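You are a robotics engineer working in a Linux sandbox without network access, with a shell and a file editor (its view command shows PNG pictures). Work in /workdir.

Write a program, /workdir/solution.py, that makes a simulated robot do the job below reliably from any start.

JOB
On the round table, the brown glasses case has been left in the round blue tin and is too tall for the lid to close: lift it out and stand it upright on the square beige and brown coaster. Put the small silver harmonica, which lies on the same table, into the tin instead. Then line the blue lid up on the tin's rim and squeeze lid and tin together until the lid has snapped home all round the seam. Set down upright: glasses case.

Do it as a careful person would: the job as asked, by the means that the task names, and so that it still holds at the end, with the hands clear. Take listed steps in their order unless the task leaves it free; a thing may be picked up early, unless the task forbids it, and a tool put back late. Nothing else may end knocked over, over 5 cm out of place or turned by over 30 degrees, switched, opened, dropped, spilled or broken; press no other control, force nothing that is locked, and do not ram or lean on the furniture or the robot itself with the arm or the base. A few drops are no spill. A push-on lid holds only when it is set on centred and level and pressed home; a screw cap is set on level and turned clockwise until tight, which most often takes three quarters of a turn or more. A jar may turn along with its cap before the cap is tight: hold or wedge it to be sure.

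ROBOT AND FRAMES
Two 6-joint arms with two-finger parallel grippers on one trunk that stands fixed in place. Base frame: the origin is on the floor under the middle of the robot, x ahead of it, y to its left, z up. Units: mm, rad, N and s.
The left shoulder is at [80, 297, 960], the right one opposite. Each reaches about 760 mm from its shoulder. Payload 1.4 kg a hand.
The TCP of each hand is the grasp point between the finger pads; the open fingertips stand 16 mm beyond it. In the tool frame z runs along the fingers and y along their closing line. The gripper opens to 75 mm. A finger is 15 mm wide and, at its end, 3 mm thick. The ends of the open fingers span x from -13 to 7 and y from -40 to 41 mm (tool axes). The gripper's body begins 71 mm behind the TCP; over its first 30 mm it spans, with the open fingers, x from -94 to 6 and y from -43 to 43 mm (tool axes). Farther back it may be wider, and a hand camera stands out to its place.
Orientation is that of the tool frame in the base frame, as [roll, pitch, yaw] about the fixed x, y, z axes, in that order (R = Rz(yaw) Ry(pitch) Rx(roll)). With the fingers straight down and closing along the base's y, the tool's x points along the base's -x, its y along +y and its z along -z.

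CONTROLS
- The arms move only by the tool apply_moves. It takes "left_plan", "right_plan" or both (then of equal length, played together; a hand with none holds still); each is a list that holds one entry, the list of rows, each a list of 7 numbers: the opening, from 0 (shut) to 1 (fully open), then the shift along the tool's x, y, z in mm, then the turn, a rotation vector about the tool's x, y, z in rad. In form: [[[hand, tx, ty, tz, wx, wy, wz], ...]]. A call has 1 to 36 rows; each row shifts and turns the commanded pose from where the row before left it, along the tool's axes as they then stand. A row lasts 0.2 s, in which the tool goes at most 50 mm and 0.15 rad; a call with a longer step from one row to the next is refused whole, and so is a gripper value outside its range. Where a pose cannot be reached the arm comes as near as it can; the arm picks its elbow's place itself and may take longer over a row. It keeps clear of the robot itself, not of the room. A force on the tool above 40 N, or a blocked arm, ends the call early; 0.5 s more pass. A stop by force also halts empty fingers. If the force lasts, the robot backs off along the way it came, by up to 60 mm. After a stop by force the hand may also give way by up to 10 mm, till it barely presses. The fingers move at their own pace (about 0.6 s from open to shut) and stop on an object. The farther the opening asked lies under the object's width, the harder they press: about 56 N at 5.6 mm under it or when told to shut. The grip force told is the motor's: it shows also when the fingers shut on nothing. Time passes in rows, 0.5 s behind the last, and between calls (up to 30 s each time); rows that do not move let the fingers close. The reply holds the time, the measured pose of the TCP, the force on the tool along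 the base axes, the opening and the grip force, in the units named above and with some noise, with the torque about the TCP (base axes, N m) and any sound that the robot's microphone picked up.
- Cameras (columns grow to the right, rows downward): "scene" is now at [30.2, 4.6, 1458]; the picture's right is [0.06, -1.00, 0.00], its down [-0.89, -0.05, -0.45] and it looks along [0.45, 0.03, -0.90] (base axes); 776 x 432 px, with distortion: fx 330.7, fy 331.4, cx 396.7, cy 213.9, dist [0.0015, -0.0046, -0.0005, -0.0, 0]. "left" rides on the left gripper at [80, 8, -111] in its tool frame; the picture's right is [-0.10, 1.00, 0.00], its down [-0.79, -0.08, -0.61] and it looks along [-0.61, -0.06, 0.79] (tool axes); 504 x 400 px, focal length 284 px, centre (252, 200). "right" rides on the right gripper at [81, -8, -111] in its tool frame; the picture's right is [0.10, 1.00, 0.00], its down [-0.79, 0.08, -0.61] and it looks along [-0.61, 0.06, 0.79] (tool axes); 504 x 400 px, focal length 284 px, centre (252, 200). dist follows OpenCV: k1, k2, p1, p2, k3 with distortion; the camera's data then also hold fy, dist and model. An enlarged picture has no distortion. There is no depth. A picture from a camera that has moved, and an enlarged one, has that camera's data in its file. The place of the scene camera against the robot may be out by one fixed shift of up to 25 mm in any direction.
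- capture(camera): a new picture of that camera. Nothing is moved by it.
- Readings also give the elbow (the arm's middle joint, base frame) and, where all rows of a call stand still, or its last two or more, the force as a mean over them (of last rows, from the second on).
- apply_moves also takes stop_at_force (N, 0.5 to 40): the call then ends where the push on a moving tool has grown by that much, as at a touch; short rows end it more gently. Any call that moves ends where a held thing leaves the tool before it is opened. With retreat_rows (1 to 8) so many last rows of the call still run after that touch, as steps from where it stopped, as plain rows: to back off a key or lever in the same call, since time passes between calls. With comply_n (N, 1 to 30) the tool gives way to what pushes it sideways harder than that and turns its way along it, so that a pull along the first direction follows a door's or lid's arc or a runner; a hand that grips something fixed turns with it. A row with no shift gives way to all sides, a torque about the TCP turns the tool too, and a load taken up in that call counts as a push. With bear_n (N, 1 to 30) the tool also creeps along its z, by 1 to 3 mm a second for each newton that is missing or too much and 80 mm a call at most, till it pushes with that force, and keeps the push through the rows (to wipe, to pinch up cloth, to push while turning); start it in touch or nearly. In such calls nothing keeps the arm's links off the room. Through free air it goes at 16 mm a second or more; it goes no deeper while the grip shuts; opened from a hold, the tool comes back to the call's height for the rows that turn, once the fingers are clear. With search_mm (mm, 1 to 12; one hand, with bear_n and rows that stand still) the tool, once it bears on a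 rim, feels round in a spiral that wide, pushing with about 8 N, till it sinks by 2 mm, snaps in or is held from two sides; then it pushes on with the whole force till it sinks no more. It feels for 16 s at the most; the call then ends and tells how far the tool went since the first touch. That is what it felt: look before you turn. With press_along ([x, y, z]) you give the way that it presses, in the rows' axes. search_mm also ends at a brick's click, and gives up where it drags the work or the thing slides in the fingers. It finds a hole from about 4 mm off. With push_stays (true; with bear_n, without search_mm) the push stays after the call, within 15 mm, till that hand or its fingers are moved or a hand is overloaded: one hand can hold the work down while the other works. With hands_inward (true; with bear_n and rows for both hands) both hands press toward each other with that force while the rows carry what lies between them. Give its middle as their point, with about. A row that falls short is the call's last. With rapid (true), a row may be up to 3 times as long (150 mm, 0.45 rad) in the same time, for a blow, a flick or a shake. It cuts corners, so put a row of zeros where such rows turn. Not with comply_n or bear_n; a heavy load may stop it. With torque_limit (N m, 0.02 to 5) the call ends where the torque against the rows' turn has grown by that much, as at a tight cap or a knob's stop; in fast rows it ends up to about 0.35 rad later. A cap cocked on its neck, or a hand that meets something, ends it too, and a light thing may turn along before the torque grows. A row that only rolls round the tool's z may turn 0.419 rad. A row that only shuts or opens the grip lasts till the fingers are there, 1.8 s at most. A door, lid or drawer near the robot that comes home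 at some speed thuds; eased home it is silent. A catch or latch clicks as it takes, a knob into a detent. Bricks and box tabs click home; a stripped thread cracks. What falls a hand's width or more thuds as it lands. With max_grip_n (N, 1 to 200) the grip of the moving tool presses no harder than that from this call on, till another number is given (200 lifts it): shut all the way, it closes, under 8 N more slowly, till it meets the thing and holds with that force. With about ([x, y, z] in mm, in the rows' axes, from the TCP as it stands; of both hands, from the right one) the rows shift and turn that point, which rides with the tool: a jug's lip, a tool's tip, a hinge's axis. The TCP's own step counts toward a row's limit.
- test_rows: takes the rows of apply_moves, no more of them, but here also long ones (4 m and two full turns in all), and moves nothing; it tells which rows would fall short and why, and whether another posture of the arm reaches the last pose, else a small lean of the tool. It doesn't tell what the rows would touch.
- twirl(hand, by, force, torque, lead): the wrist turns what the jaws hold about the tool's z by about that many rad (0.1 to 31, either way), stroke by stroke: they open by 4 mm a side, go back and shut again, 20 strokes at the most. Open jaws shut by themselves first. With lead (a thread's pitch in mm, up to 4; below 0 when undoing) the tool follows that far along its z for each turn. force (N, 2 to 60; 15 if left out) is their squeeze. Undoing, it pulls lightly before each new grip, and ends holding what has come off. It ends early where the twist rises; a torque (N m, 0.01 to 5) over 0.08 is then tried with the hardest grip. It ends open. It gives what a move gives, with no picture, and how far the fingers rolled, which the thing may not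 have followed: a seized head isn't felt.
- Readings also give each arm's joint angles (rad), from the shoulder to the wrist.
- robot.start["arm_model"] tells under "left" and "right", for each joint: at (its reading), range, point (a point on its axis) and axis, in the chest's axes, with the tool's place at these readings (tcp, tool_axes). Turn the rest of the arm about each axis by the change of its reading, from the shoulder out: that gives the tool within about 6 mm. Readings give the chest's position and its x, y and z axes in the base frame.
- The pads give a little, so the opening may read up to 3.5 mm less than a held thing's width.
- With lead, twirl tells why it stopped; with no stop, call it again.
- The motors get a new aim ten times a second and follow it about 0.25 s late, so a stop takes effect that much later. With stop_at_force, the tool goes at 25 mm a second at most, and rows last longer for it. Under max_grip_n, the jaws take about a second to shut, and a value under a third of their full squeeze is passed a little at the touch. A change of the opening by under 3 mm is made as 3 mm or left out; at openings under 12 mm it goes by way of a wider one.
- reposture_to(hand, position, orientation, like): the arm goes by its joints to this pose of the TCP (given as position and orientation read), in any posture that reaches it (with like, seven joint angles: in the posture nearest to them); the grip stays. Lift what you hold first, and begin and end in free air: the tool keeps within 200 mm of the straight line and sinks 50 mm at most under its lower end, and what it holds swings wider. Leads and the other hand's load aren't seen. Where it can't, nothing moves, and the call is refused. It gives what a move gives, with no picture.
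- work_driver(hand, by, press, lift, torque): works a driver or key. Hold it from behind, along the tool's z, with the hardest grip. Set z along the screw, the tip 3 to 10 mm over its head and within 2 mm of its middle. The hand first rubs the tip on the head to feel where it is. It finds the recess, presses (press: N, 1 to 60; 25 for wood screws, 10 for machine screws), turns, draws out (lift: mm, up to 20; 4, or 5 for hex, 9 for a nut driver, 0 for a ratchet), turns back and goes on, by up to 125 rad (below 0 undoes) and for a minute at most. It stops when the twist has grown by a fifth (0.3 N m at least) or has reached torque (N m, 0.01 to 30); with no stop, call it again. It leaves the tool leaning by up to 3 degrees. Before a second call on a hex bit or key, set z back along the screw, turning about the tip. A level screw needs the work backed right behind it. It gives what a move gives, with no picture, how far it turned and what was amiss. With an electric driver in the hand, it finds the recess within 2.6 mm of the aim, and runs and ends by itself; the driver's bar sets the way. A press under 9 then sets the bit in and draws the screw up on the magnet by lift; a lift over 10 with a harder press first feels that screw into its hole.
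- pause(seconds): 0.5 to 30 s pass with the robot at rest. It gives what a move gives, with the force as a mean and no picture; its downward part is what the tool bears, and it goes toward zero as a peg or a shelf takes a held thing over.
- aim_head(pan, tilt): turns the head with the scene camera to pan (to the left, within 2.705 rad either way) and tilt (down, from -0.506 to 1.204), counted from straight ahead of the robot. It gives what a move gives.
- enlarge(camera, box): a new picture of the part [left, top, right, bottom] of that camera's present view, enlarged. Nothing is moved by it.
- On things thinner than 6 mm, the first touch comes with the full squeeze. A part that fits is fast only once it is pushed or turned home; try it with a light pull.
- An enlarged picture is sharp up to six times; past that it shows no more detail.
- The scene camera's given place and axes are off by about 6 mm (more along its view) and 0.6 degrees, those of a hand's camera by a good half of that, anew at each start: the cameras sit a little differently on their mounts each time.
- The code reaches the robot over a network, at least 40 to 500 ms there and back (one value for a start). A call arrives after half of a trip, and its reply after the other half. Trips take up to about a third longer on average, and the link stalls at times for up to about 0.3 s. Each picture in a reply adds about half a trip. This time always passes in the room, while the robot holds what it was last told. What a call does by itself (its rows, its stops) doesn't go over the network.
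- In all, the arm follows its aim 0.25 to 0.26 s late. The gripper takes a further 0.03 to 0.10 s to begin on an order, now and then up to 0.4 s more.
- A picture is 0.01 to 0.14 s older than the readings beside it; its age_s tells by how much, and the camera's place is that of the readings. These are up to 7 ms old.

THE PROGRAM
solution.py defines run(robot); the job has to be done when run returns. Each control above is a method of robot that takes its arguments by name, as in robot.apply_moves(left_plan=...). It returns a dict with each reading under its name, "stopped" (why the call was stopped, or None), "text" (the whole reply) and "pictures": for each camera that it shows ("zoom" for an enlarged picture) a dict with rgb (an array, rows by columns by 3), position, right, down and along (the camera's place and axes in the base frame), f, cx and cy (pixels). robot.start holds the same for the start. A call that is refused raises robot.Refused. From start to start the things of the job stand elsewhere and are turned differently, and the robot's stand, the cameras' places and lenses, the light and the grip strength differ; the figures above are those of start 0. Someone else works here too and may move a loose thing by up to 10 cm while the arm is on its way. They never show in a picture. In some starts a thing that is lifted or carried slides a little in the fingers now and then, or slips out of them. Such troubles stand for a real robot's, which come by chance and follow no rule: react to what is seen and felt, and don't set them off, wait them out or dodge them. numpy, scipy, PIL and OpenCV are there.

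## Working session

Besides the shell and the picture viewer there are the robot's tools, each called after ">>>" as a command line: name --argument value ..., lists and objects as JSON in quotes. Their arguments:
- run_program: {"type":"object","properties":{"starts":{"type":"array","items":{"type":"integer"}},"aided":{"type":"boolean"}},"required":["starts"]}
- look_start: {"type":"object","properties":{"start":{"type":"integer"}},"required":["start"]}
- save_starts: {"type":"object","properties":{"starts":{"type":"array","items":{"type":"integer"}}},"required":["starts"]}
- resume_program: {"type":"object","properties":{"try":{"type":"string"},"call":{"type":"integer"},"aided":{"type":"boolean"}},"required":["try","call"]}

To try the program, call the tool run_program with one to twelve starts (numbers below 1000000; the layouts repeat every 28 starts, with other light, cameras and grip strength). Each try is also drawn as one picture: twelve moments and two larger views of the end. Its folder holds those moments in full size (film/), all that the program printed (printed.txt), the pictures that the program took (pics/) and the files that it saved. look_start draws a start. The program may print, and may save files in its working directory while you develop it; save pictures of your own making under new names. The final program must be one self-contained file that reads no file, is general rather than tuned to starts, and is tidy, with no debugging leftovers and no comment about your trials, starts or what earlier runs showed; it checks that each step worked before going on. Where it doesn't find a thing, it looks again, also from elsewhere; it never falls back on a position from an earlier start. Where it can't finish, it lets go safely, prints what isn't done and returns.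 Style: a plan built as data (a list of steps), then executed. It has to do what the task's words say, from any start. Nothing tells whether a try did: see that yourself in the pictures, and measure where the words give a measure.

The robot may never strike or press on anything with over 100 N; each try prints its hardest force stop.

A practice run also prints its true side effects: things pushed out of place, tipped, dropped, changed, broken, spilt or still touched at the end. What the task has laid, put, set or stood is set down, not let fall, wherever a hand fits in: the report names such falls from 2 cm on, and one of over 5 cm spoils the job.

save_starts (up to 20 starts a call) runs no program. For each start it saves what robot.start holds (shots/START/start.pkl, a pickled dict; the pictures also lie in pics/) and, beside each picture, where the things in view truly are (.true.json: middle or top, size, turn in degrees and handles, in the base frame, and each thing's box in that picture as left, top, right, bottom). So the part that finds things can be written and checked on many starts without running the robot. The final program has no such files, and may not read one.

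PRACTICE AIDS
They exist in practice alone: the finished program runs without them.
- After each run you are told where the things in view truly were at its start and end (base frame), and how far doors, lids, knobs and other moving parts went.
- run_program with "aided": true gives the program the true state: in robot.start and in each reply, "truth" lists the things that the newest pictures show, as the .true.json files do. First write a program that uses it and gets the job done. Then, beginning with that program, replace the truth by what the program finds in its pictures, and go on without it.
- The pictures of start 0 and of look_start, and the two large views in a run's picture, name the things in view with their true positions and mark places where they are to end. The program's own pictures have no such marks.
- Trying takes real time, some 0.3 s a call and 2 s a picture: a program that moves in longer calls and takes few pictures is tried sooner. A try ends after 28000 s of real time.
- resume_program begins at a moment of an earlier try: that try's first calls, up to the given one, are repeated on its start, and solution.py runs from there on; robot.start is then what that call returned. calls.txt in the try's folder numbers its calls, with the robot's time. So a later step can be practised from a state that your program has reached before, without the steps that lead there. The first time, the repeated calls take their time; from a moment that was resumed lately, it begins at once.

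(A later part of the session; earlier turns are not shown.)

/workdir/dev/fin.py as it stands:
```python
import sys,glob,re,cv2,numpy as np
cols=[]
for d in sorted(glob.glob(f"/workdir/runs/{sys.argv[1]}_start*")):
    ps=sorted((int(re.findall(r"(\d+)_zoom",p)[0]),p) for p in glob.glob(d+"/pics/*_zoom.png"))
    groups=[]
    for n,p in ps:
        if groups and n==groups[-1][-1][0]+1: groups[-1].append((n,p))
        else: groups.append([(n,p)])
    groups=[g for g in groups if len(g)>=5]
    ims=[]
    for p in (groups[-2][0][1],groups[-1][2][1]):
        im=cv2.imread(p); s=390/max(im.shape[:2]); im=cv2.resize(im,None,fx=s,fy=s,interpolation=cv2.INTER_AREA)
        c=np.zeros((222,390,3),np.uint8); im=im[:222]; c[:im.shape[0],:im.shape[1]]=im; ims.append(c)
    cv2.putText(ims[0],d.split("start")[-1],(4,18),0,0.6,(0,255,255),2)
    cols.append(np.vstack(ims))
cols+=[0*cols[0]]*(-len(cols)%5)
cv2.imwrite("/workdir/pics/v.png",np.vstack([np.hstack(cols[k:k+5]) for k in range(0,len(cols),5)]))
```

>>> run_program --starts '[7000,7001,7002,7003,7004,7005,7006,7007,7008]'

```text
start 7000: the program ran to its end; ended at 363 s after 205 calls; force stops 0; side effects: none; picture: runs/027_start7000/film.png
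truly, at the start (base frame, mm): glasses case middle [480.0, 230.0, 709.0], turned 90.0 degrees; coaster middle [615.0, 120.0, 662.0], turned 90.0 degrees; harmonica middle [627.0, -46.0, 670.0], turned -169.0 degrees; biscuit tin top [480.0, 230.0, 664.0], turned 90.0 degrees; biscuit tin middle [480.0, 230.0, 702.0], turned 90.0 degrees; controller piano seventh d key middle [340.0, 519.0, 758.0], slid to -0.0 (shut 0.0, open 10.0); controller piano seventh e key middle [365.0, 521.0, 758.0], slid to -0.0 (shut 0.0, open 10.0); controller piano seventh c key middle [314.0, 517.0, 758.0], slid to -0.0 (shut 0.0, open 10.0); controller piano seventh f key middle [385.0, 521.0, 758.0], slid to -0.0 (shut 0.0, open 10.0); controller piano sixth b key middle [295.0, 514.0, 758.0], slid to -0.0 (shut 0.0, open 10.0); controller piano seventh g key middle [410.0, 524.0, 758.0], slid to -0.0 (shut 0.0, open 10.0); controller piano sixth a key middle [270.0, 512.0, 758.0], slid to -0.0 (shut 0.0, open 10.0); lid middle [440.0, 20.0, 677.0], turned 90.0 degrees; controller piano seventh a key middle [435.0, 526.0, 758.0], slid to -0.0 (shut 0.0, open 10.0); controller piano sixth g key middle [245.0, 509.0, 758.0], slid to -0.0 (shut 0.0, open 10.0); controller piano seventh b key middle [460.0, 528.0, 758.0], slid to -0.0 (shut 0.0, open 10.0)
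truly, at the end (base frame, mm): glasses case middle [615.0, 121.0, 710.0], turned 0.0 degrees; coaster middle [615.0, 120.0, 662.0], turned 90.0 degrees; biscuit tin middle [480.0, 230.0, 702.0], turned 90.0 degrees; controller piano sixth g key middle [245.0, 509.0, 758.0], slid to -0.0 (shut 0.0, open 10.0); controller piano sixth f key middle [220.0, 507.0, 758.0], slid to -0.0 (shut 0.0, open 10.0); controller piano sixth a key middle [270.0, 512.0, 758.0], slid to -0.0 (shut 0.0, open 10.0); controller piano sixth f sharp key middle [228.0, 543.0, 770.0], slid to -0.0 (shut 0.0, open 10.0); controller piano sixth g sharp key middle [255.0, 545.0, 770.0], slid to -0.0 (shut 0.0, open 10.0); controller piano sixth e key middle [201.0, 507.0, 758.0], slid to -0.0 (shut 0.0, open 10.0); controller piano sixth a sharp key middle [281.0, 548.0, 770.0], slid to -0.0 (shut 0.0, open 10.0); controller piano sixth b key middle [295.0, 514.0, 758.0], slid to -0.0 (shut 0.0, open 10.0); controller piano sixth d sharp key middle [186.0, 539.0, 770.0], slid to -0.0 (shut 0.0, open 10.0); controller piano sixth d key middle [175.0, 505.0, 758.0], slid to -0.0 (shut 0.0, open 10.0); controller piano seventh c key middle [314.0, 517.0, 758.0], slid to -0.0 (shut 0.0, open 10.0); controller piano sixth c sharp key middle [159.0, 537.0, 770.0], slid to -0.0 (shut 0.0, open 10.0); controller piano seventh c sharp key middle [323.0, 552.0, 770.0], slid to -0.0 (shut 0.0, open 10.0)
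truly, parts that move: controller piano seventh d key slides from 0 (shut) to 10 (open) mm: -0 at the start, -0 to -0 on the way, -0 at the end; controller piano seventh e key slides from 0 (shut) to 10 (open) mm: -0 at the start, -0 to -0 on the way, -0 at the end; controller piano seventh c key slides from 0 (shut) to 10 (open) mm: -0 at the start, -0 to -0 on the way, -0 at the end; controller piano seventh f key slides from 0 (shut) to 10 (open) mm: -0 at the start, -0 to -0 on the way, -0 at the end; controller piano sixth b key slides from 0 (shut) to 10 (open) mm: -0 at the start, -0 to -0 on the way, -0 at the end; controller piano seventh g key slides from 0 (shut) to 10 (open) mm: -0 at the start, -0 to -0 on the way, -0 at the end; controller piano sixth a key slides from 0 (shut) to 10 (open) mm: -0 at the start, -0 to -0 on the way, -0 at the end; controller piano seventh a key slides from 0 (shut) to 10 (open) mm: -0 at the start, -0 to -0 on the way, -0 at the end
Next: bring the harmonica within easy reach of the tin
Next: stand the glasses case on the coaster
Trouble: the case slipped out of the fingers
Next: stand the glasses case on the coaster
Trouble: the case slipped out of the fingers
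Next: stand the glasses case on the coaster
Trouble: the case slipped out of the fingers
Next: stand the glasses case on the coaster
Next: lay the harmonica in the tin
Next: line the lid up and press it home
Trouble: the lid slipped out of the fingers
Next: line the lid up and press it home
The job is done.

start 7001: the program ran to its end; ended at 183 s after 115 calls; force stops 0; side effects: none; picture: runs/027_start7001/film.png
truly, at the start (base frame, mm): glasses case middle [430.0, 280.0, 709.0], turned 90.0 degrees; coaster middle [565.0, 170.0, 662.0], turned 90.0 degrees; harmonica middle [561.0, 68.0, 670.0], turned 32.0 degrees; biscuit tin top [430.0, 280.0, 664.0], turned 90.0 degrees; biscuit tin middle [430.0, 280.0, 702.0], turned 90.0 degrees; lid middle [390.0, 70.0, 677.0], turned 90.0 degrees; controller piano sixth b key middle [245.0, 564.0, 758.0], slid to -0.0 (shut 0.0, open 10.0); controller piano seventh c key middle [264.0, 567.0, 758.0], slid to -0.0 (shut 0.0, open 10.0); controller piano sixth a key middle [220.0, 562.0, 758.0], slid to -0.0 (shut 0.0, open 10.0); controller piano seventh d key middle [290.0, 569.0, 758.0], slid to -0.0 (shut 0.0, open 10.0); controller piano sixth g key middle [195.0, 559.0, 758.0], slid to -0.0 (shut 0.0, open 10.0); controller piano seventh e key middle [315.0, 571.0, 758.0], slid to -0.0 (shut 0.0, open 10.0); controller piano sixth f key middle [170.0, 557.0, 758.0], slid to -0.0 (shut 0.0, open 10.0); controller piano seventh f key middle [334.0, 571.0, 758.0], slid to -0.0 (shut 0.0, open 10.0); controller piano seventh g key middle [360.0, 574.0, 758.0], slid to -0.0 (shut 0.0, open 10.0); controller piano sixth a sharp key middle [231.0, 598.0, 770.0], slid to -0.0 (shut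 0.0, open 10.0)
truly, at the end (base frame, mm): glasses case middle [568.0, 170.0, 710.0], turned 180.0 degrees; coaster middle [565.0, 170.0, 662.0], turned 90.0 degrees; biscuit tin middle [430.0, 280.0, 702.0], turned 90.0 degrees; controller piano sixth b key middle [245.0, 564.0, 758.0], slid to -0.0 (shut 0.0, open 10.0); controller piano sixth a key middle [220.0, 562.0, 758.0], slid to -0.0 (shut 0.0, open 10.0); controller piano seventh c key middle [264.0, 567.0, 758.0], slid to -0.0 (shut 0.0, open 10.0); controller piano sixth g key middle [195.0, 559.0, 758.0], slid to -0.0 (shut 0.0, open 10.0); controller piano seventh d key middle [290.0, 569.0, 758.0], slid to -0.0 (shut 0.0, open 10.0); controller piano sixth f key middle [170.0, 557.0, 758.0], slid to -0.0 (shut 0.0, open 10.0); mixer gain knob middle [475.0, -413.0, 896.0], turned to 108.0 degrees (shut 0.0, open 270.0); controller piano sixth a sharp key middle [231.0, 598.0, 770.0], slid to -0.0 (shut 0.0, open 10.0); controller piano sixth g sharp key middle [205.0, 595.0, 770.0], slid to -0.0 (shut 0.0, open 10.0); controller piano seventh e key middle [315.0, 571.0, 758.0], slid to -0.0 (shut 0.0, open 10.0); controller piano seventh c sharp key middle [273.0, 601.0, 770.0], slid to -0.0 (shut 0.0, open 10.0); controller piano sixth f sharp key middle [178.0, 593.0, 770.0], slid to -0.0 (shut 0.0, open 10.0); controller piano seventh f key middle [334.0, 571.0, 758.0], slid to -0.0 (shut 0.0, open 10.0)
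truly, parts that move: controller piano sixth b key slides from 0 (shut) to 10 (open) mm: -0 at the start, -0 to -0 on the way, -0 at the end; controller piano seventh c key slides from 0 (shut) to 10 (open) mm: -0 at the start, -0 to -0 on the way, -0 at the end; controller piano sixth a key slides from 0 (shut) to 10 (open) mm: -0 at the start, -0 to -0 on the way, -0 at the end; controller piano seventh d key slides from 0 (shut) to 10 (open) mm: -0 at the start, -0 to -0 on the way, -0 at the end; controller piano sixth g key slides from 0 (shut) to 10 (open) mm: -0 at the start, -0 to -0 on the way, -0 at the end; controller piano seventh e key slides from 0 (shut) to 10 (open) mm: -0 at the start, -0 to -0 on the way, -0 at the end; controller piano sixth f key slides from 0 (shut) to 10 (open) mm: -0 at the start, -0 to -0 on the way, -0 at the end; controller piano seventh f key slides from 0 (shut) to 10 (open) mm: -0 at the start, -0 to -0 on the way, -0 at the end
Next: stand the glasses case on the coaster
Next: lay the harmonica in the tin
Next: line the lid up and press it home
The job is done.

start 7002: the program ran to its end; ended at 239 s after 147 calls; force stops 0; side effects: none; picture: runs/027_start7002/film.png
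truly, at the start (base frame, mm): glasses case middle [380.0, 280.0, 709.0], turned 90.0 degrees; coaster middle [515.0, 170.0, 662.0], turned 90.0 degrees; harmonica middle [595.0, 17.0, 670.0], turned 73.0 degrees; biscuit tin top [380.0, 280.0, 664.0], turned 90.0 degrees; biscuit tin middle [380.0, 280.0, 702.0], turned 90.0 degrees; lid middle [340.0, 70.0, 677.0], turned 90.0 degrees; controller piano seventh f key middle [285.0, 571.0, 758.0], slid to -0.0 (shut 0.0, open 10.0); controller piano seventh g key middle [310.0, 574.0, 758.0], slid to -0.0 (shut 0.0, open 10.0); controller piano seventh e key middle [266.0, 571.0, 758.0], slid to -0.0 (shut 0.0, open 10.0); controller piano seventh a key middle [335.0, 576.0, 758.0], slid to -0.0 (shut 0.0, open 10.0); controller piano seventh d key middle [240.0, 569.0, 758.0], slid to -0.0 (shut 0.0, open 10.0); controller piano seventh b key middle [360.0, 578.0, 758.0], slid to -0.0 (shut 0.0, open 10.0); stand magnifier middle [570.0, 310.0, 733.0], turned 82.0 degrees; controller piano seventh c key middle [214.0, 566.0, 758.0], slid to -0.0 (shut 0.0, open 10.0); controller piano sixth b key middle [196.0, 564.0, 758.0], slid to -0.0 (shut 0.0, open 10.0); controller piano eighth c key middle [380.0, 589.0, 758.0], slid to -0.0 (shut 0.0, open 10.0)
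truly, at the end (base frame, mm): glasses case middle [515.0, 170.0, 710.0], turned 91.0 degrees; coaster middle [515.0, 170.0, 662.0], turned 90.0 degrees; biscuit tin middle [380.0, 280.0, 702.0], turned 90.0 degrees; mixer gain knob middle [425.0, -413.0, 896.0], turned to 108.0 degrees (shut 0.0, open 270.0); mixer spare plug middle [470.0, -407.0, 945.0], turned 60.0 degrees; mixer out plug middle [524.0, -332.0, 941.0], turned 60.0 degrees; mixer mic plug middle [455.0, -433.0, 945.0], turned 60.0 degrees; controller piano seventh d key middle [240.0, 569.0, 758.0], slid to -0.0 (shut 0.0, open 10.0); controller piano seventh c key middle [214.0, 566.0, 758.0], slid to -0.0 (shut 0.0, open 10.0); controller piano seventh e key middle [266.0, 571.0, 758.0], slid to -0.0 (shut 0.0, open 10.0); controller piano sixth b key middle [196.0, 564.0, 758.0], slid to -0.0 (shut 0.0, open 10.0); controller piano seventh f key middle [285.0, 571.0, 758.0], slid to -0.0 (shut 0.0, open 10.0); controller piano sixth a key middle [170.0, 561.0, 758.0], slid to -0.0 (shut 0.0, open 10.0); controller piano seventh g key middle [310.0, 574.0, 758.0], slid to -0.0 (shut 0.0, open 10.0); controller piano seventh c sharp key middle [223.0, 601.0, 770.0], slid to -0.0 (shut 0.0, open 10.0); controller piano seventh d sharp key middle [251.0, 604.0, 770.0], slid to -0.0 (shut 0.0, open 10.0)
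truly, parts that move: controller piano seventh f key slides from 0 (shut) to 10 (open) mm: -0 at the start, -0 to -0 on the way, -0 at the end; controller piano seventh g key slides from 0 (shut) to 10 (open) mm: -0 at the start, -0 to -0 on the way, -0 at the end; controller piano seventh e key slides from 0 (shut) to 10 (open) mm: -0 at the start, -0 to -0 on the way, -0 at the end; controller piano seventh a key slides from 0 (shut) to 10 (open) mm: -0 at the start, -0 to -0 on the way, -0 at the end; controller piano seventh d key slides from 0 (shut) to 10 (open) mm: -0 at the start, -0 to -0 on the way, -0 at the end; controller piano seventh b key slides from 0 (shut) to 10 (open) mm: -0 at the start, -0 to -0 on the way, -0 at the end; controller piano seventh c key slides from 0 (shut) to 10 (open) mm: -0 at the start, -0 to -0 on the way, -0 at the end; controller piano sixth b key slides from 0 (shut) to 10 (open) mm: -0 at the start, -0 to -0 on the way, -0 at the end
Next: bring the harmonica within easy reach of the tin
Next: stand the glasses case on the coaster
Next: lay the harmonica in the tin
Next: line the lid up and press it home
The job is done.

start 7003: the program ran to its end; ended at 202 s after 143 calls; force stops 0; side effects: none; picture: runs/027_start7003/film.png
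truly, at the start (base frame, mm): glasses case middle [430.0, 230.0, 709.0], turned 90.0 degrees; coaster middle [565.0, 120.0, 662.0], turned 90.0 degrees; harmonica middle [573.0, -48.0, 670.0], turned -151.0 degrees; biscuit tin top [430.0, 230.0, 664.0], turned 90.0 degrees; biscuit tin middle [430.0, 230.0, 702.0], turned 90.0 degrees; lid middle [390.0, 20.0, 677.0], turned 90.0 degrees; mixer power switch middle [504.0, -346.0, 888.0], turned to 46.0 degrees (shut 0.0, open 46.0); controller piano seventh d key middle [290.0, 519.0, 758.0], slid to -0.0 (shut 0.0, open 10.0); controller piano seventh e key middle [316.0, 521.0, 758.0], slid to -0.0 (shut 0.0, open 10.0); controller piano seventh f key middle [335.0, 521.0, 758.0], slid to -0.0 (shut 0.0, open 10.0); controller piano seventh c key middle [264.0, 516.0, 758.0], slid to -0.0 (shut 0.0, open 10.0); controller piano sixth b key middle [246.0, 514.0, 758.0], slid to -0.0 (shut 0.0, open 10.0); controller piano seventh g key middle [360.0, 524.0, 758.0], slid to -0.0 (shut 0.0, open 10.0); controller piano sixth a key middle [220.0, 511.0, 758.0], slid to -0.0 (shut 0.0, open 10.0); controller piano seventh a key middle [385.0, 526.0, 758.0], slid to -0.0 (shut 0.0, open 10.0); controller piano sixth g key middle [195.0, 509.0, 758.0], slid to -0.0 (shut 0.0, open 10.0)
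truly, at the end (base frame, mm): glasses case middle [564.0, 120.0, 710.0], turned 180.0 degrees; coaster middle [565.0, 120.0, 662.0], turned 90.0 degrees; biscuit tin middle [430.0, 230.0, 702.0], turned 90.0 degrees; controller piano sixth b key middle [246.0, 514.0, 758.0], slid to -0.0 (shut 0.0, open 10.0); controller piano sixth a key middle [220.0, 511.0, 758.0], slid to -0.0 (shut 0.0, open 10.0); controller piano seventh c key middle [264.0, 516.0, 758.0], slid to -0.0 (shut 0.0, open 10.0); controller piano sixth a sharp key middle [231.0, 548.0, 770.0], slid to -0.0 (shut 0.0, open 10.0); controller piano sixth g key middle [195.0, 509.0, 758.0], slid to -0.0 (shut 0.0, open 10.0); controller piano sixth g sharp key middle [205.0, 545.0, 770.0], slid to -0.0 (shut 0.0, open 10.0); controller piano seventh c sharp key middle [273.0, 551.0, 770.0], slid to -0.0 (shut 0.0, open 10.0); controller piano seventh d key middle [290.0, 519.0, 758.0], slid to -0.0 (shut 0.0, open 10.0); controller piano sixth f sharp key middle [178.0, 543.0, 770.0], slid to -0.0 (shut 0.0, open 10.0); controller piano sixth f key middle [170.0, 507.0, 758.0], slid to -0.0 (shut 0.0, open 10.0); controller piano seventh d sharp key middle [301.0, 554.0, 770.0], slid to -0.0 (shut 0.0, open 10.0); controller piano seventh e key middle [316.0, 521.0, 758.0], slid to -0.0 (shut 0.0, open 10.0); controller piano sixth e key middle [151.0, 507.0, 758.0], slid to -0.0 (shut 0.0, open 10.0)
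truly, parts that move: mixer power switch turns from 0 (shut) to 46 (open) degrees: 46 at the start, 46 to 46 on the way, 46 at the end; controller piano seventh d key slides from 0 (shut) to 10 (open) mm: -0 at the start, -0 to -0 on the way, -0 at the end; controller piano seventh e key slides from 0 (shut) to 10 (open) mm: -0 at the start, -0 to -0 on the way, -0 at the end; controller piano seventh f key slides from 0 (shut) to 10 (open) mm: -0 at the start, -0 to -0 on the way, -0 at the end; controller piano seventh c key slides from 0 (shut) to 10 (open) mm: -0 at the start, -0 to -0 on the way, -0 at the end; controller piano sixth b key slides from 0 (shut) to 10 (open) mm: -0 at the start, -0 to -0 on the way, -0 at the end; controller piano seventh g key slides from 0 (shut) to 10 (open) mm: -0 at the start, -0 to -0 on the way, -0 at the end; controller piano sixth a key slides from 0 (shut) to 10 (open) mm: -0 at the start, -0 to -0 on the way, -0 at the end
Next: bring the harmonica within easy reach of the tin
Next: stand the glasses case on the coaster
Next: lay the harmonica in the tin
Next: line the lid up and press it home
The job is done.

start 7004: the program ran to its end; ended at 224 s after 159 calls; force stops 0; side effects: none; picture: runs/027_start7004/film.png
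truly, at the start (base frame, mm): glasses case middle [430.0, 230.0, 709.0], turned 90.0 degrees; coaster middle [565.0, 120.0, 662.0], turned 90.0 degrees; harmonica middle [596.0, -44.0, 670.0], turned -2.0 degrees; biscuit tin top [430.0, 230.0, 664.0], turned 90.0 degrees; biscuit tin middle [430.0, 230.0, 702.0], turned 90.0 degrees; lid middle [390.0, 20.0, 677.0], turned 90.0 degrees; controller piano seventh d key middle [290.0, 519.0, 758.0], slid to -0.0 (shut 0.0, open 10.0); controller piano seventh c key middle [264.0, 517.0, 758.0], slid to -0.0 (shut 0.0, open 10.0); controller piano seventh e key middle [315.0, 521.0, 758.0], slid to -0.0 (shut 0.0, open 10.0); controller piano sixth b key middle [245.0, 514.0, 758.0], slid to -0.0 (shut 0.0, open 10.0); controller piano seventh f key middle [335.0, 521.0, 758.0], slid to -0.0 (shut 0.0, open 10.0); controller piano sixth a key middle [220.0, 512.0, 758.0], slid to -0.0 (shut 0.0, open 10.0); controller piano seventh g key middle [360.0, 524.0, 758.0], slid to -0.0 (shut 0.0, open 10.0); controller piano sixth g key middle [195.0, 509.0, 758.0], slid to -0.0 (shut 0.0, open 10.0); controller piano seventh a key middle [385.0, 526.0, 758.0], slid to -0.0 (shut 0.0, open 10.0); controller piano seventh b key middle [410.0, 528.0, 758.0], slid to -0.0 (shut 0.0, open 10.0)
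truly, at the end (base frame, mm): glasses case middle [569.0, 121.0, 710.0], turned 180.0 degrees; coaster middle [565.0, 120.0, 662.0], turned 90.0 degrees; biscuit tin middle [430.0, 230.0, 702.0], turned 90.0 degrees; controller piano sixth b key middle [245.0, 514.0, 758.0], slid to -0.0 (shut 0.0, open 10.0); controller piano sixth a key middle [220.0, 512.0, 758.0], slid to -0.0 (shut 0.0, open 10.0); controller piano seventh c key middle [264.0, 517.0, 758.0], slid to -0.0 (shut 0.0, open 10.0); controller piano sixth a sharp key middle [231.0, 548.0, 770.0], slid to -0.0 (shut 0.0, open 10.0); controller piano sixth g key middle [195.0, 509.0, 758.0], slid to -0.0 (shut 0.0, open 10.0); controller piano sixth g sharp key middle [205.0, 545.0, 770.0], slid to -0.0 (shut 0.0, open 10.0); controller piano seventh d key middle [290.0, 519.0, 758.0], slid to -0.0 (shut 0.0, open 10.0); controller piano seventh c sharp key middle [273.0, 551.0, 770.0], slid to -0.0 (shut 0.0, open 10.0); controller piano sixth f key middle [170.0, 507.0, 758.0], slid to -0.0 (shut 0.0, open 10.0); controller piano sixth f sharp key middle [178.0, 543.0, 770.0], slid to -0.0 (shut 0.0, open 10.0); controller piano seventh d sharp key middle [301.0, 554.0, 770.0], slid to -0.0 (shut 0.0, open 10.0); controller piano seventh e key middle [315.0, 521.0, 758.0], slid to -0.0 (shut 0.0, open 10.0); controller piano seventh f key middle [335.0, 521.0, 758.0], slid to -0.0 (shut 0.0, open 10.0)
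truly, parts that move: controller piano seventh d key slides from 0 (shut) to 10 (open) mm: -0 at the start, -0 to -0 on the way, -0 at the end; controller piano seventh c key slides from 0 (shut) to 10 (open) mm: -0 at the start, -0 to -0 on the way, -0 at the end; controller piano seventh e key slides from 0 (shut) to 10 (open) mm: -0 at the start, -0 to -0 on the way, -0 at the end; controller piano sixth b key slides from 0 (shut) to 10 (open) mm: -0 at the start, -0 to -0 on the way, -0 at the end; controller piano seventh f key slides from 0 (shut) to 10 (open) mm: -0 at the start, -0 to -0 on the way, -0 at the end; controller piano sixth a key slides from 0 (shut) to 10 (open) mm: -0 at the start, -0 to -0 on the way, -0 at the end; controller piano seventh g key slides from 0 (shut) to 10 (open) mm: -0 at the start, -0 to -0 on the way, -0 at the end; controller piano sixth g key slides from 0 (shut) to 10 (open) mm: -0 at the start, -0 to -0 on the way, -0 at the end
Next: bring the harmonica within easy reach of the tin
Next: stand the glasses case on the coaster
Next: lay the harmonica in the tin
Trouble: the harmonica slipped out of the fingers
Next: lay the harmonica in the tin
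Next: line the lid up and press it home
The job is done.

start 7005: the program ran to its end; ended at 355 s after 215 calls; force stops 0; side effects: none; picture: runs/027_start7005/film.png
truly, at the start (base frame, mm): glasses case middle [480.0, 280.0, 709.0], turned 90.0 degrees; coaster middle [615.0, 170.0, 662.0], turned 90.0 degrees; harmonica middle [677.0, 17.0, 670.0], turned 60.0 degrees; biscuit tin top [480.0, 280.0, 664.0], turned 90.0 degrees; biscuit tin middle [480.0, 280.0, 702.0], turned 90.0 degrees; lid middle [440.0, 70.0, 677.0], turned 90.0 degrees; controller piano sixth g key middle [245.0, 559.0, 758.0], slid to -0.0 (shut 0.0, open 10.0); controller piano sixth a key middle [270.0, 562.0, 758.0], slid to -0.0 (shut 0.0, open 10.0); controller piano sixth f key middle [220.0, 557.0, 758.0], slid to -0.0 (shut 0.0, open 10.0); controller piano sixth b key middle [295.0, 564.0, 758.0], slid to -0.0 (shut 0.0, open 10.0); controller piano sixth e key middle [201.0, 557.0, 758.0], slid to -0.0 (shut 0.0, open 10.0); controller piano seventh c key middle [314.0, 567.0, 758.0], slid to -0.0 (shut 0.0, open 10.0); controller piano sixth d key middle [175.0, 555.0, 758.0], slid to -0.0 (shut 0.0, open 10.0); controller piano seventh d key middle [340.0, 569.0, 758.0], slid to -0.0 (shut 0.0, open 10.0); controller piano sixth c key middle [150.0, 552.0, 758.0], slid to -0.0 (shut 0.0, open 10.0); controller piano sixth g sharp key middle [255.0, 595.0, 770.0], slid to -0.0 (shut 0.0, open 10.0)
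truly, at the end (base frame, mm): glasses case middle [615.0, 171.0, 710.0], turned 180.0 degrees; coaster middle [615.0, 170.0, 662.0], turned 90.0 degrees; biscuit tin middle [480.0, 280.0, 702.0], turned 90.0 degrees; controller piano sixth g key middle [245.0, 559.0, 758.0], slid to -0.0 (shut 0.0, open 10.0); controller piano sixth f key middle [220.0, 557.0, 758.0], slid to -0.0 (shut 0.0, open 10.0); controller piano sixth a key middle [270.0, 562.0, 758.0], slid to -0.0 (shut 0.0, open 10.0); controller piano sixth e key middle [201.0, 557.0, 758.0], slid to -0.0 (shut 0.0, open 10.0); controller piano sixth b key middle [295.0, 564.0, 758.0], slid to -0.0 (shut 0.0, open 10.0); controller piano sixth d key middle [175.0, 555.0, 758.0], slid to -0.0 (shut 0.0, open 10.0); controller piano sixth f sharp key middle [228.0, 593.0, 770.0], slid to -0.0 (shut 0.0, open 10.0); controller piano sixth g sharp key middle [255.0, 595.0, 770.0], slid to -0.0 (shut 0.0, open 10.0); controller piano seventh c key middle [314.0, 567.0, 758.0], slid to -0.0 (shut 0.0, open 10.0); controller piano sixth d sharp key middle [186.0, 589.0, 770.0], slid to -0.0 (shut 0.0, open 10.0); controller piano sixth a sharp key middle [281.0, 598.0, 770.0], slid to -0.0 (shut 0.0, open 10.0); controller piano sixth c key middle [150.0, 552.0, 758.0], slid to -0.0 (shut 0.0, open 10.0); controller piano seventh d key middle [340.0, 569.0, 758.0], slid to -0.0 (shut 0.0, open 10.0)
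truly, parts that move: controller piano sixth g key slides from 0 (shut) to 10 (open) mm: -0 at the start, -0 to -0 on the way, -0 at the end; controller piano sixth a key slides from 0 (shut) to 10 (open) mm: -0 at the start, -0 to -0 on the way, -0 at the end; controller piano sixth f key slides from 0 (shut) to 10 (open) mm: -0 at the start, -0 to -0 on the way, -0 at the end; controller piano sixth b key slides from 0 (shut) to 10 (open) mm: -0 at the start, -0 to -0 on the way, -0 at the end; controller piano sixth e key slides from 0 (shut) to 10 (open) mm: -0 at the start, -0 to -0 on the way, -0 at the end; controller piano seventh c key slides from 0 (shut) to 10 (open) mm: -0 at the start, -0 to -0 on the way, -0 at the end; controller piano sixth d key slides from 0 (shut) to 10 (open) mm: -0 at the start, -0 to -0 on the way, -0 at the end; controller piano seventh d key slides from 0 (shut) to 10 (open) mm: -0 at the start, -0 to -0 on the way, -0 at the end
Next: bring the harmonica within easy reach of the tin
Trouble: the harmonica is not where it was
Next: bring the harmonica within easy reach of the tin
Next: stand the glasses case on the coaster
Trouble: the case has slid too far down in the fingers to be carried
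Next: stand the glasses case on the coaster
Trouble: the case has slid too far down in the fingers to be carried
Next: stand the glasses case on the coaster
Next: lay the harmonica in the tin
Trouble: the harmonica slipped out of the fingers
Next: lay the harmonica in the tin
Next: line the lid up and press it home
The job is done.

start 7006: the program ran to its end; ended at 205 s after 141 calls; force stops 0; side effects: none; picture: runs/027_start7006/film.png
truly, at the start (base frame, mm): glasses case middle [430.0, 230.0, 709.0], turned 90.0 degrees; coaster middle [565.0, 120.0, 662.0], turned 90.0 degrees; harmonica middle [571.0, 3.0, 670.0], turned -95.0 degrees; biscuit tin top [430.0, 230.0, 664.0], turned 90.0 degrees; biscuit tin middle [430.0, 230.0, 702.0], turned 90.0 degrees; lid middle [390.0, 20.0, 677.0], turned 90.0 degrees; controller piano sixth b key middle [245.0, 514.0, 758.0], slid to -0.0 (shut 0.0, open 10.0); controller piano seventh c key middle [264.0, 517.0, 758.0], slid to -0.0 (shut 0.0, open 10.0); controller piano seventh d key middle [290.0, 519.0, 758.0], slid to -0.0 (shut 0.0, open 10.0); controller piano seventh e key middle [315.0, 521.0, 758.0], slid to -0.0 (shut 0.0, open 10.0); controller piano sixth a key middle [220.0, 512.0, 758.0], slid to -0.0 (shut 0.0, open 10.0); controller piano seventh f key middle [335.0, 521.0, 758.0], slid to -0.0 (shut 0.0, open 10.0); controller piano sixth g key middle [195.0, 509.0, 758.0], slid to -0.0 (shut 0.0, open 10.0); controller piano seventh g key middle [360.0, 524.0, 758.0], slid to -0.0 (shut 0.0, open 10.0); controller piano sixth f key middle [170.0, 507.0, 758.0], slid to -0.0 (shut 0.0, open 10.0); controller piano seventh a key middle [385.0, 526.0, 758.0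], slid to -0.0 (shut 0.0, open 10.0)
truly, at the end (base frame, mm): glasses case middle [565.0, 119.0, 710.0], turned 180.0 degrees; coaster middle [565.0, 120.0, 662.0], turned 90.0 degrees; biscuit tin middle [430.0, 230.0, 702.0], turned 90.0 degrees; controller piano sixth b key middle [245.0, 514.0, 758.0], slid to -0.0 (shut 0.0, open 10.0); controller piano sixth a key middle [220.0, 512.0, 758.0], slid to -0.0 (shut 0.0, open 10.0); controller piano seventh c key middle [264.0, 517.0, 758.0], slid to -0.0 (shut 0.0, open 10.0); controller piano sixth a sharp key middle [231.0, 548.0, 770.0], slid to -0.0 (shut 0.0, open 10.0); controller piano sixth g key middle [195.0, 509.0, 758.0], slid to -0.0 (shut 0.0, open 10.0); controller piano seventh d key middle [290.0, 519.0, 758.0], slid to -0.0 (shut 0.0, open 10.0); controller piano sixth g sharp key middle [205.0, 545.0, 770.0], slid to -0.0 (shut 0.0, open 10.0); controller piano seventh c sharp key middle [273.0, 551.0, 770.0], slid to -0.0 (shut 0.0, open 10.0); controller piano sixth f key middle [170.0, 507.0, 758.0], slid to -0.0 (shut 0.0, open 10.0); controller piano sixth f sharp key middle [178.0, 543.0, 770.0], slid to -0.0 (shut 0.0, open 10.0); controller piano seventh e key middle [315.0, 521.0, 758.0], slid to -0.0 (shut 0.0, open 10.0); controller piano seventh d sharp key middle [301.0, 554.0, 770.0], slid to -0.0 (shut 0.0, open 10.0); controller piano seventh f key middle [335.0, 521.0, 758.0], slid to -0.0 (shut 0.0, open 10.0)
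truly, parts that move: controller piano sixth b key slides from 0 (shut) to 10 (open) mm: -0 at the start, -0 to -0 on the way, -0 at the end; controller piano seventh c key slides from 0 (shut) to 10 (open) mm: -0 at the start, -0 to -0 on the way, -0 at the end; controller piano seventh d key slides from 0 (shut) to 10 (open) mm: -0 at the start, -0 to -0 on the way, -0 at the end; controller piano seventh e key slides from 0 (shut) to 10 (open) mm: -0 at the start, -0 to -0 on the way, -0 at the end; controller piano sixth a key slides from 0 (shut) to 10 (open) mm: -0 at the start, -0 to -0 on the way, -0 at the end; controller piano seventh f key slides from 0 (shut) to 10 (open) mm: -0 at the start, -0 to -0 on the way, -0 at the end; controller piano sixth g key slides from 0 (shut) to 10 (open) mm: -0 at the start, -0 to -0 on the way, -0 at the end; controller piano seventh g key slides from 0 (shut) to 10 (open) mm: -0 at the start, -0 to -0 on the way, -0 at the end
Next: bring the harmonica within easy reach of the tin
Next: stand the glasses case on the coaster
Next: lay the harmonica in the tin
Next: line the lid up and press it home
The job is done.

start 7007: the program ran to its end; ended at 234 s after 165 calls; force stops 0; side effects: none; picture: runs/027_start7007/film.png
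truly, at the start (base frame, mm): glasses case middle [430.0, 230.0, 709.0], turned 90.0 degrees; coaster middle [565.0, 120.0, 662.0], turned 90.0 degrees; harmonica middle [595.0, -17.0, 670.0], turned 178.0 degrees; biscuit tin top [430.0, 230.0, 664.0], turned 90.0 degrees; biscuit tin middle [430.0, 230.0, 702.0], turned 90.0 degrees; lid middle [390.0, 20.0, 677.0], turned 90.0 degrees; controller piano sixth b key middle [246.0, 514.0, 758.0], slid to -0.0 (shut 0.0, open 10.0); controller piano seventh c key middle [264.0, 516.0, 758.0], slid to -0.0 (shut 0.0, open 10.0); controller piano sixth a key middle [220.0, 511.0, 758.0], slid to -0.0 (shut 0.0, open 10.0); controller piano seventh d key middle [290.0, 519.0, 758.0], slid to -0.0 (shut 0.0, open 10.0); controller piano sixth g key middle [195.0, 509.0, 758.0], slid to -0.0 (shut 0.0, open 10.0); controller piano seventh e key middle [316.0, 521.0, 758.0], slid to -0.0 (shut 0.0, open 10.0); controller piano seventh f key middle [335.0, 521.0, 758.0], slid to -0.0 (shut 0.0, open 10.0); controller piano sixth a sharp key middle [231.0, 548.0, 770.0], slid to -0.0 (shut 0.0, open 10.0); controller piano seventh g key middle [360.0, 524.0, 758.0], slid to -0.0 (shut 0.0, open 10.0); controller piano seventh c sharp key middle [273.0, 551.0, 770.0], slid to -0.0 (shut 0.0, open 10.0)
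truly, at the end (base frame, mm): glasses case middle [569.0, 118.0, 710.0], turned 179.0 degrees; coaster middle [565.0, 120.0, 662.0], turned 90.0 degrees; biscuit tin middle [430.0, 230.0, 702.0], turned 90.0 degrees; controller piano sixth b key middle [246.0, 514.0, 758.0], slid to -0.0 (shut 0.0, open 10.0); controller piano sixth a key middle [220.0, 511.0, 758.0], slid to -0.0 (shut 0.0, open 10.0); controller piano seventh c key middle [264.0, 516.0, 758.0], slid to -0.0 (shut 0.0, open 10.0); controller piano sixth a sharp key middle [231.0, 548.0, 770.0], slid to -0.0 (shut 0.0, open 10.0); controller piano sixth g key middle [195.0, 509.0, 758.0], slid to -0.0 (shut 0.0, open 10.0); controller piano seventh d key middle [290.0, 519.0, 758.0], slid to -0.0 (shut 0.0, open 10.0); controller piano seventh c sharp key middle [273.0, 551.0, 770.0], slid to -0.0 (shut 0.0, open 10.0); controller piano sixth g sharp key middle [205.0, 545.0, 770.0], slid to -0.0 (shut 0.0, open 10.0); controller piano sixth f key middle [170.0, 507.0, 758.0], slid to -0.0 (shut 0.0, open 10.0); controller piano sixth f sharp key middle [178.0, 543.0, 770.0], slid to -0.0 (shut 0.0, open 10.0); controller piano seventh d sharp key middle [301.0, 554.0, 770.0], slid to -0.0 (shut 0.0, open 10.0); controller piano seventh e key middle [316.0, 521.0, 758.0], slid to -0.0 (shut 0.0, open 10.0); controller piano seventh f key middle [335.0, 521.0, 758.0], slid to -0.0 (shut 0.0, open 10.0)
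truly, parts that move: controller piano sixth b key slides from 0 (shut) to 10 (open) mm: -0 at the start, -0 to -0 on the way, -0 at the end; controller piano seventh c key slides from 0 (shut) to 10 (open) mm: -0 at the start, -0 to -0 on the way, -0 at the end; controller piano sixth a key slides from 0 (shut) to 10 (open) mm: -0 at the start, -0 to -0 on the way, -0 at the end; controller piano seventh d key slides from 0 (shut) to 10 (open) mm: -0 at the start, -0 to -0 on the way, -0 at the end; controller piano sixth g key slides from 0 (shut) to 10 (open) mm: -0 at the start, -0 to -0 on the way, -0 at the end; controller piano seventh e key slides from 0 (shut) to 10 (open) mm: -0 at the start, -0 to -0 on the way, -0 at the end; controller piano seventh f key slides from 0 (shut) to 10 (open) mm: -0 at the start, -0 to -0 on the way, -0 at the end; controller piano sixth a sharp key slides from 0 (shut) to 10 (open) mm: -0 at the start, -0 to -0 on the way, -0 at the end
Next: bring the harmonica within easy reach of the tin
Next: stand the glasses case on the coaster
Next: lay the harmonica in the tin
Next: line the lid up and press it home
Trouble: the lid slipped out of the fingers
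Next: line the lid up and press it home
The job is done.

start 7008: the program ran to its end; ended at 278 s after 153 calls; force stops 0; side effects: none; picture: runs/027_start7008/film.png
truly, at the start (base frame, mm): glasses case middle [480.0, 230.0, 709.0], turned 90.0 degrees; coaster middle [615.0, 120.0, 662.0], turned 90.0 degrees; harmonica middle [651.0, -31.0, 670.0], turned -152.0 degrees; biscuit tin top [480.0, 230.0, 664.0], turned 90.0 degrees; biscuit tin middle [480.0, 230.0, 702.0], turned 90.0 degrees; lid middle [440.0, 20.0, 677.0], turned 90.0 degrees; controller piano sixth b key middle [295.0, 514.0, 758.0], slid to -0.0 (shut 0.0, open 10.0); controller piano sixth a key middle [270.0, 512.0, 758.0], slid to -0.0 (shut 0.0, open 10.0); controller piano sixth g key middle [245.0, 509.0, 758.0], slid to -0.0 (shut 0.0, open 10.0); controller piano seventh c key middle [314.0, 517.0, 758.0], slid to -0.0 (shut 0.0, open 10.0); controller piano sixth f key middle [220.0, 507.0, 758.0], slid to -0.0 (shut 0.0, open 10.0); controller piano seventh d key middle [340.0, 519.0, 758.0], slid to -0.0 (shut 0.0, open 10.0); controller piano sixth e key middle [201.0, 507.0, 758.0], slid to -0.0 (shut 0.0, open 10.0); controller piano seventh e key middle [365.0, 521.0, 758.0], slid to -0.0 (shut 0.0, open 10.0); controller piano seventh f key middle [385.0, 521.0, 758.0], slid to -0.0 (shut 0.0, open 10.0); controller piano sixth d key middle [175.0, 505.0, 758.0], slid to -0.0 (shut 0.0, open 10.0)
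truly, at the end (base frame, mm): glasses case middle [618.0, 121.0, 710.0], turned -180.0 degrees; coaster middle [615.0, 120.0, 662.0], turned 90.0 degrees; biscuit tin middle [480.0, 230.0, 702.0], turned 90.0 degrees; controller piano sixth g key middle [245.0, 509.0, 758.0], slid to -0.0 (shut 0.0, open 10.0); controller piano sixth f key middle [220.0, 507.0, 758.0], slid to -0.0 (shut 0.0, open 10.0); controller piano sixth a key middle [270.0, 512.0, 758.0], slid to -0.0 (shut 0.0, open 10.0); controller piano sixth e key middle [201.0, 507.0, 758.0], slid to -0.0 (shut 0.0, open 10.0); controller piano sixth f sharp key middle [228.0, 543.0, 770.0], slid to -0.0 (shut 0.0, open 10.0); controller piano sixth g sharp key middle [255.0, 545.0, 770.0], slid to -0.0 (shut 0.0, open 10.0); controller piano sixth b key middle [295.0, 514.0, 758.0], slid to -0.0 (shut 0.0, open 10.0); controller piano sixth a sharp key middle [281.0, 548.0, 770.0], slid to -0.0 (shut 0.0, open 10.0); controller piano sixth d key middle [175.0, 505.0, 758.0], slid to -0.0 (shut 0.0, open 10.0); controller piano sixth d sharp key middle [186.0, 539.0, 770.0], slid to -0.0 (shut 0.0, open 10.0); controller piano seventh c key middle [314.0, 517.0, 758.0], slid to -0.0 (shut 0.0, open 10.0); controller piano sixth c sharp key middle [159.0, 537.0, 770.0], slid to -0.0 (shut 0.0, open 10.0); controller piano seventh c sharp key middle [323.0, 552.0, 770.0], slid to -0.0 (shut 0.0, open 10.0)
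truly, parts that move: controller piano sixth b key slides from 0 (shut) to 10 (open) mm: -0 at the start, -0 to -0 on the way, -0 at the end; controller piano sixth a key slides from 0 (shut) to 10 (open) mm: -0 at the start, -0 to -0 on the way, -0 at the end; controller piano sixth g key slides from 0 (shut) to 10 (open) mm: -0 at the start, -0 to -0 on the way, -0 at the end; controller piano seventh c key slides from 0 (shut) to 10 (open) mm: -0 at the start, -0 to -0 on the way, -0 at the end; controller piano sixth f key slides from 0 (shut) to 10 (open) mm: -0 at the start, -0 to -0 on the way, -0 at the end; controller piano seventh d key slides from 0 (shut) to 10 (open) mm: -0 at the start, -0 to -0 on the way, -0 at the end; controller piano sixth e key slides from 0 (shut) to 10 (open) mm: -0 at the start, -0 to -0 on the way, -0 at the end; controller piano seventh e key slides from 0 (shut) to 10 (open) mm: -0 at the start, -0 to -0 on the way, -0 at the end
Next: bring the harmonica within easy reach of the tin
Next: stand the glasses case on the coaster
Next: lay the harmonica in the tin
Next: line the lid up and press it home
The job is done.
```

```bash
cd /workdir; md5sum solution.py; cd /workdir/dev && python3 fin.py 027
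```

```text
f508c5e00944dea7f58eee196475ac01  solution.py
```

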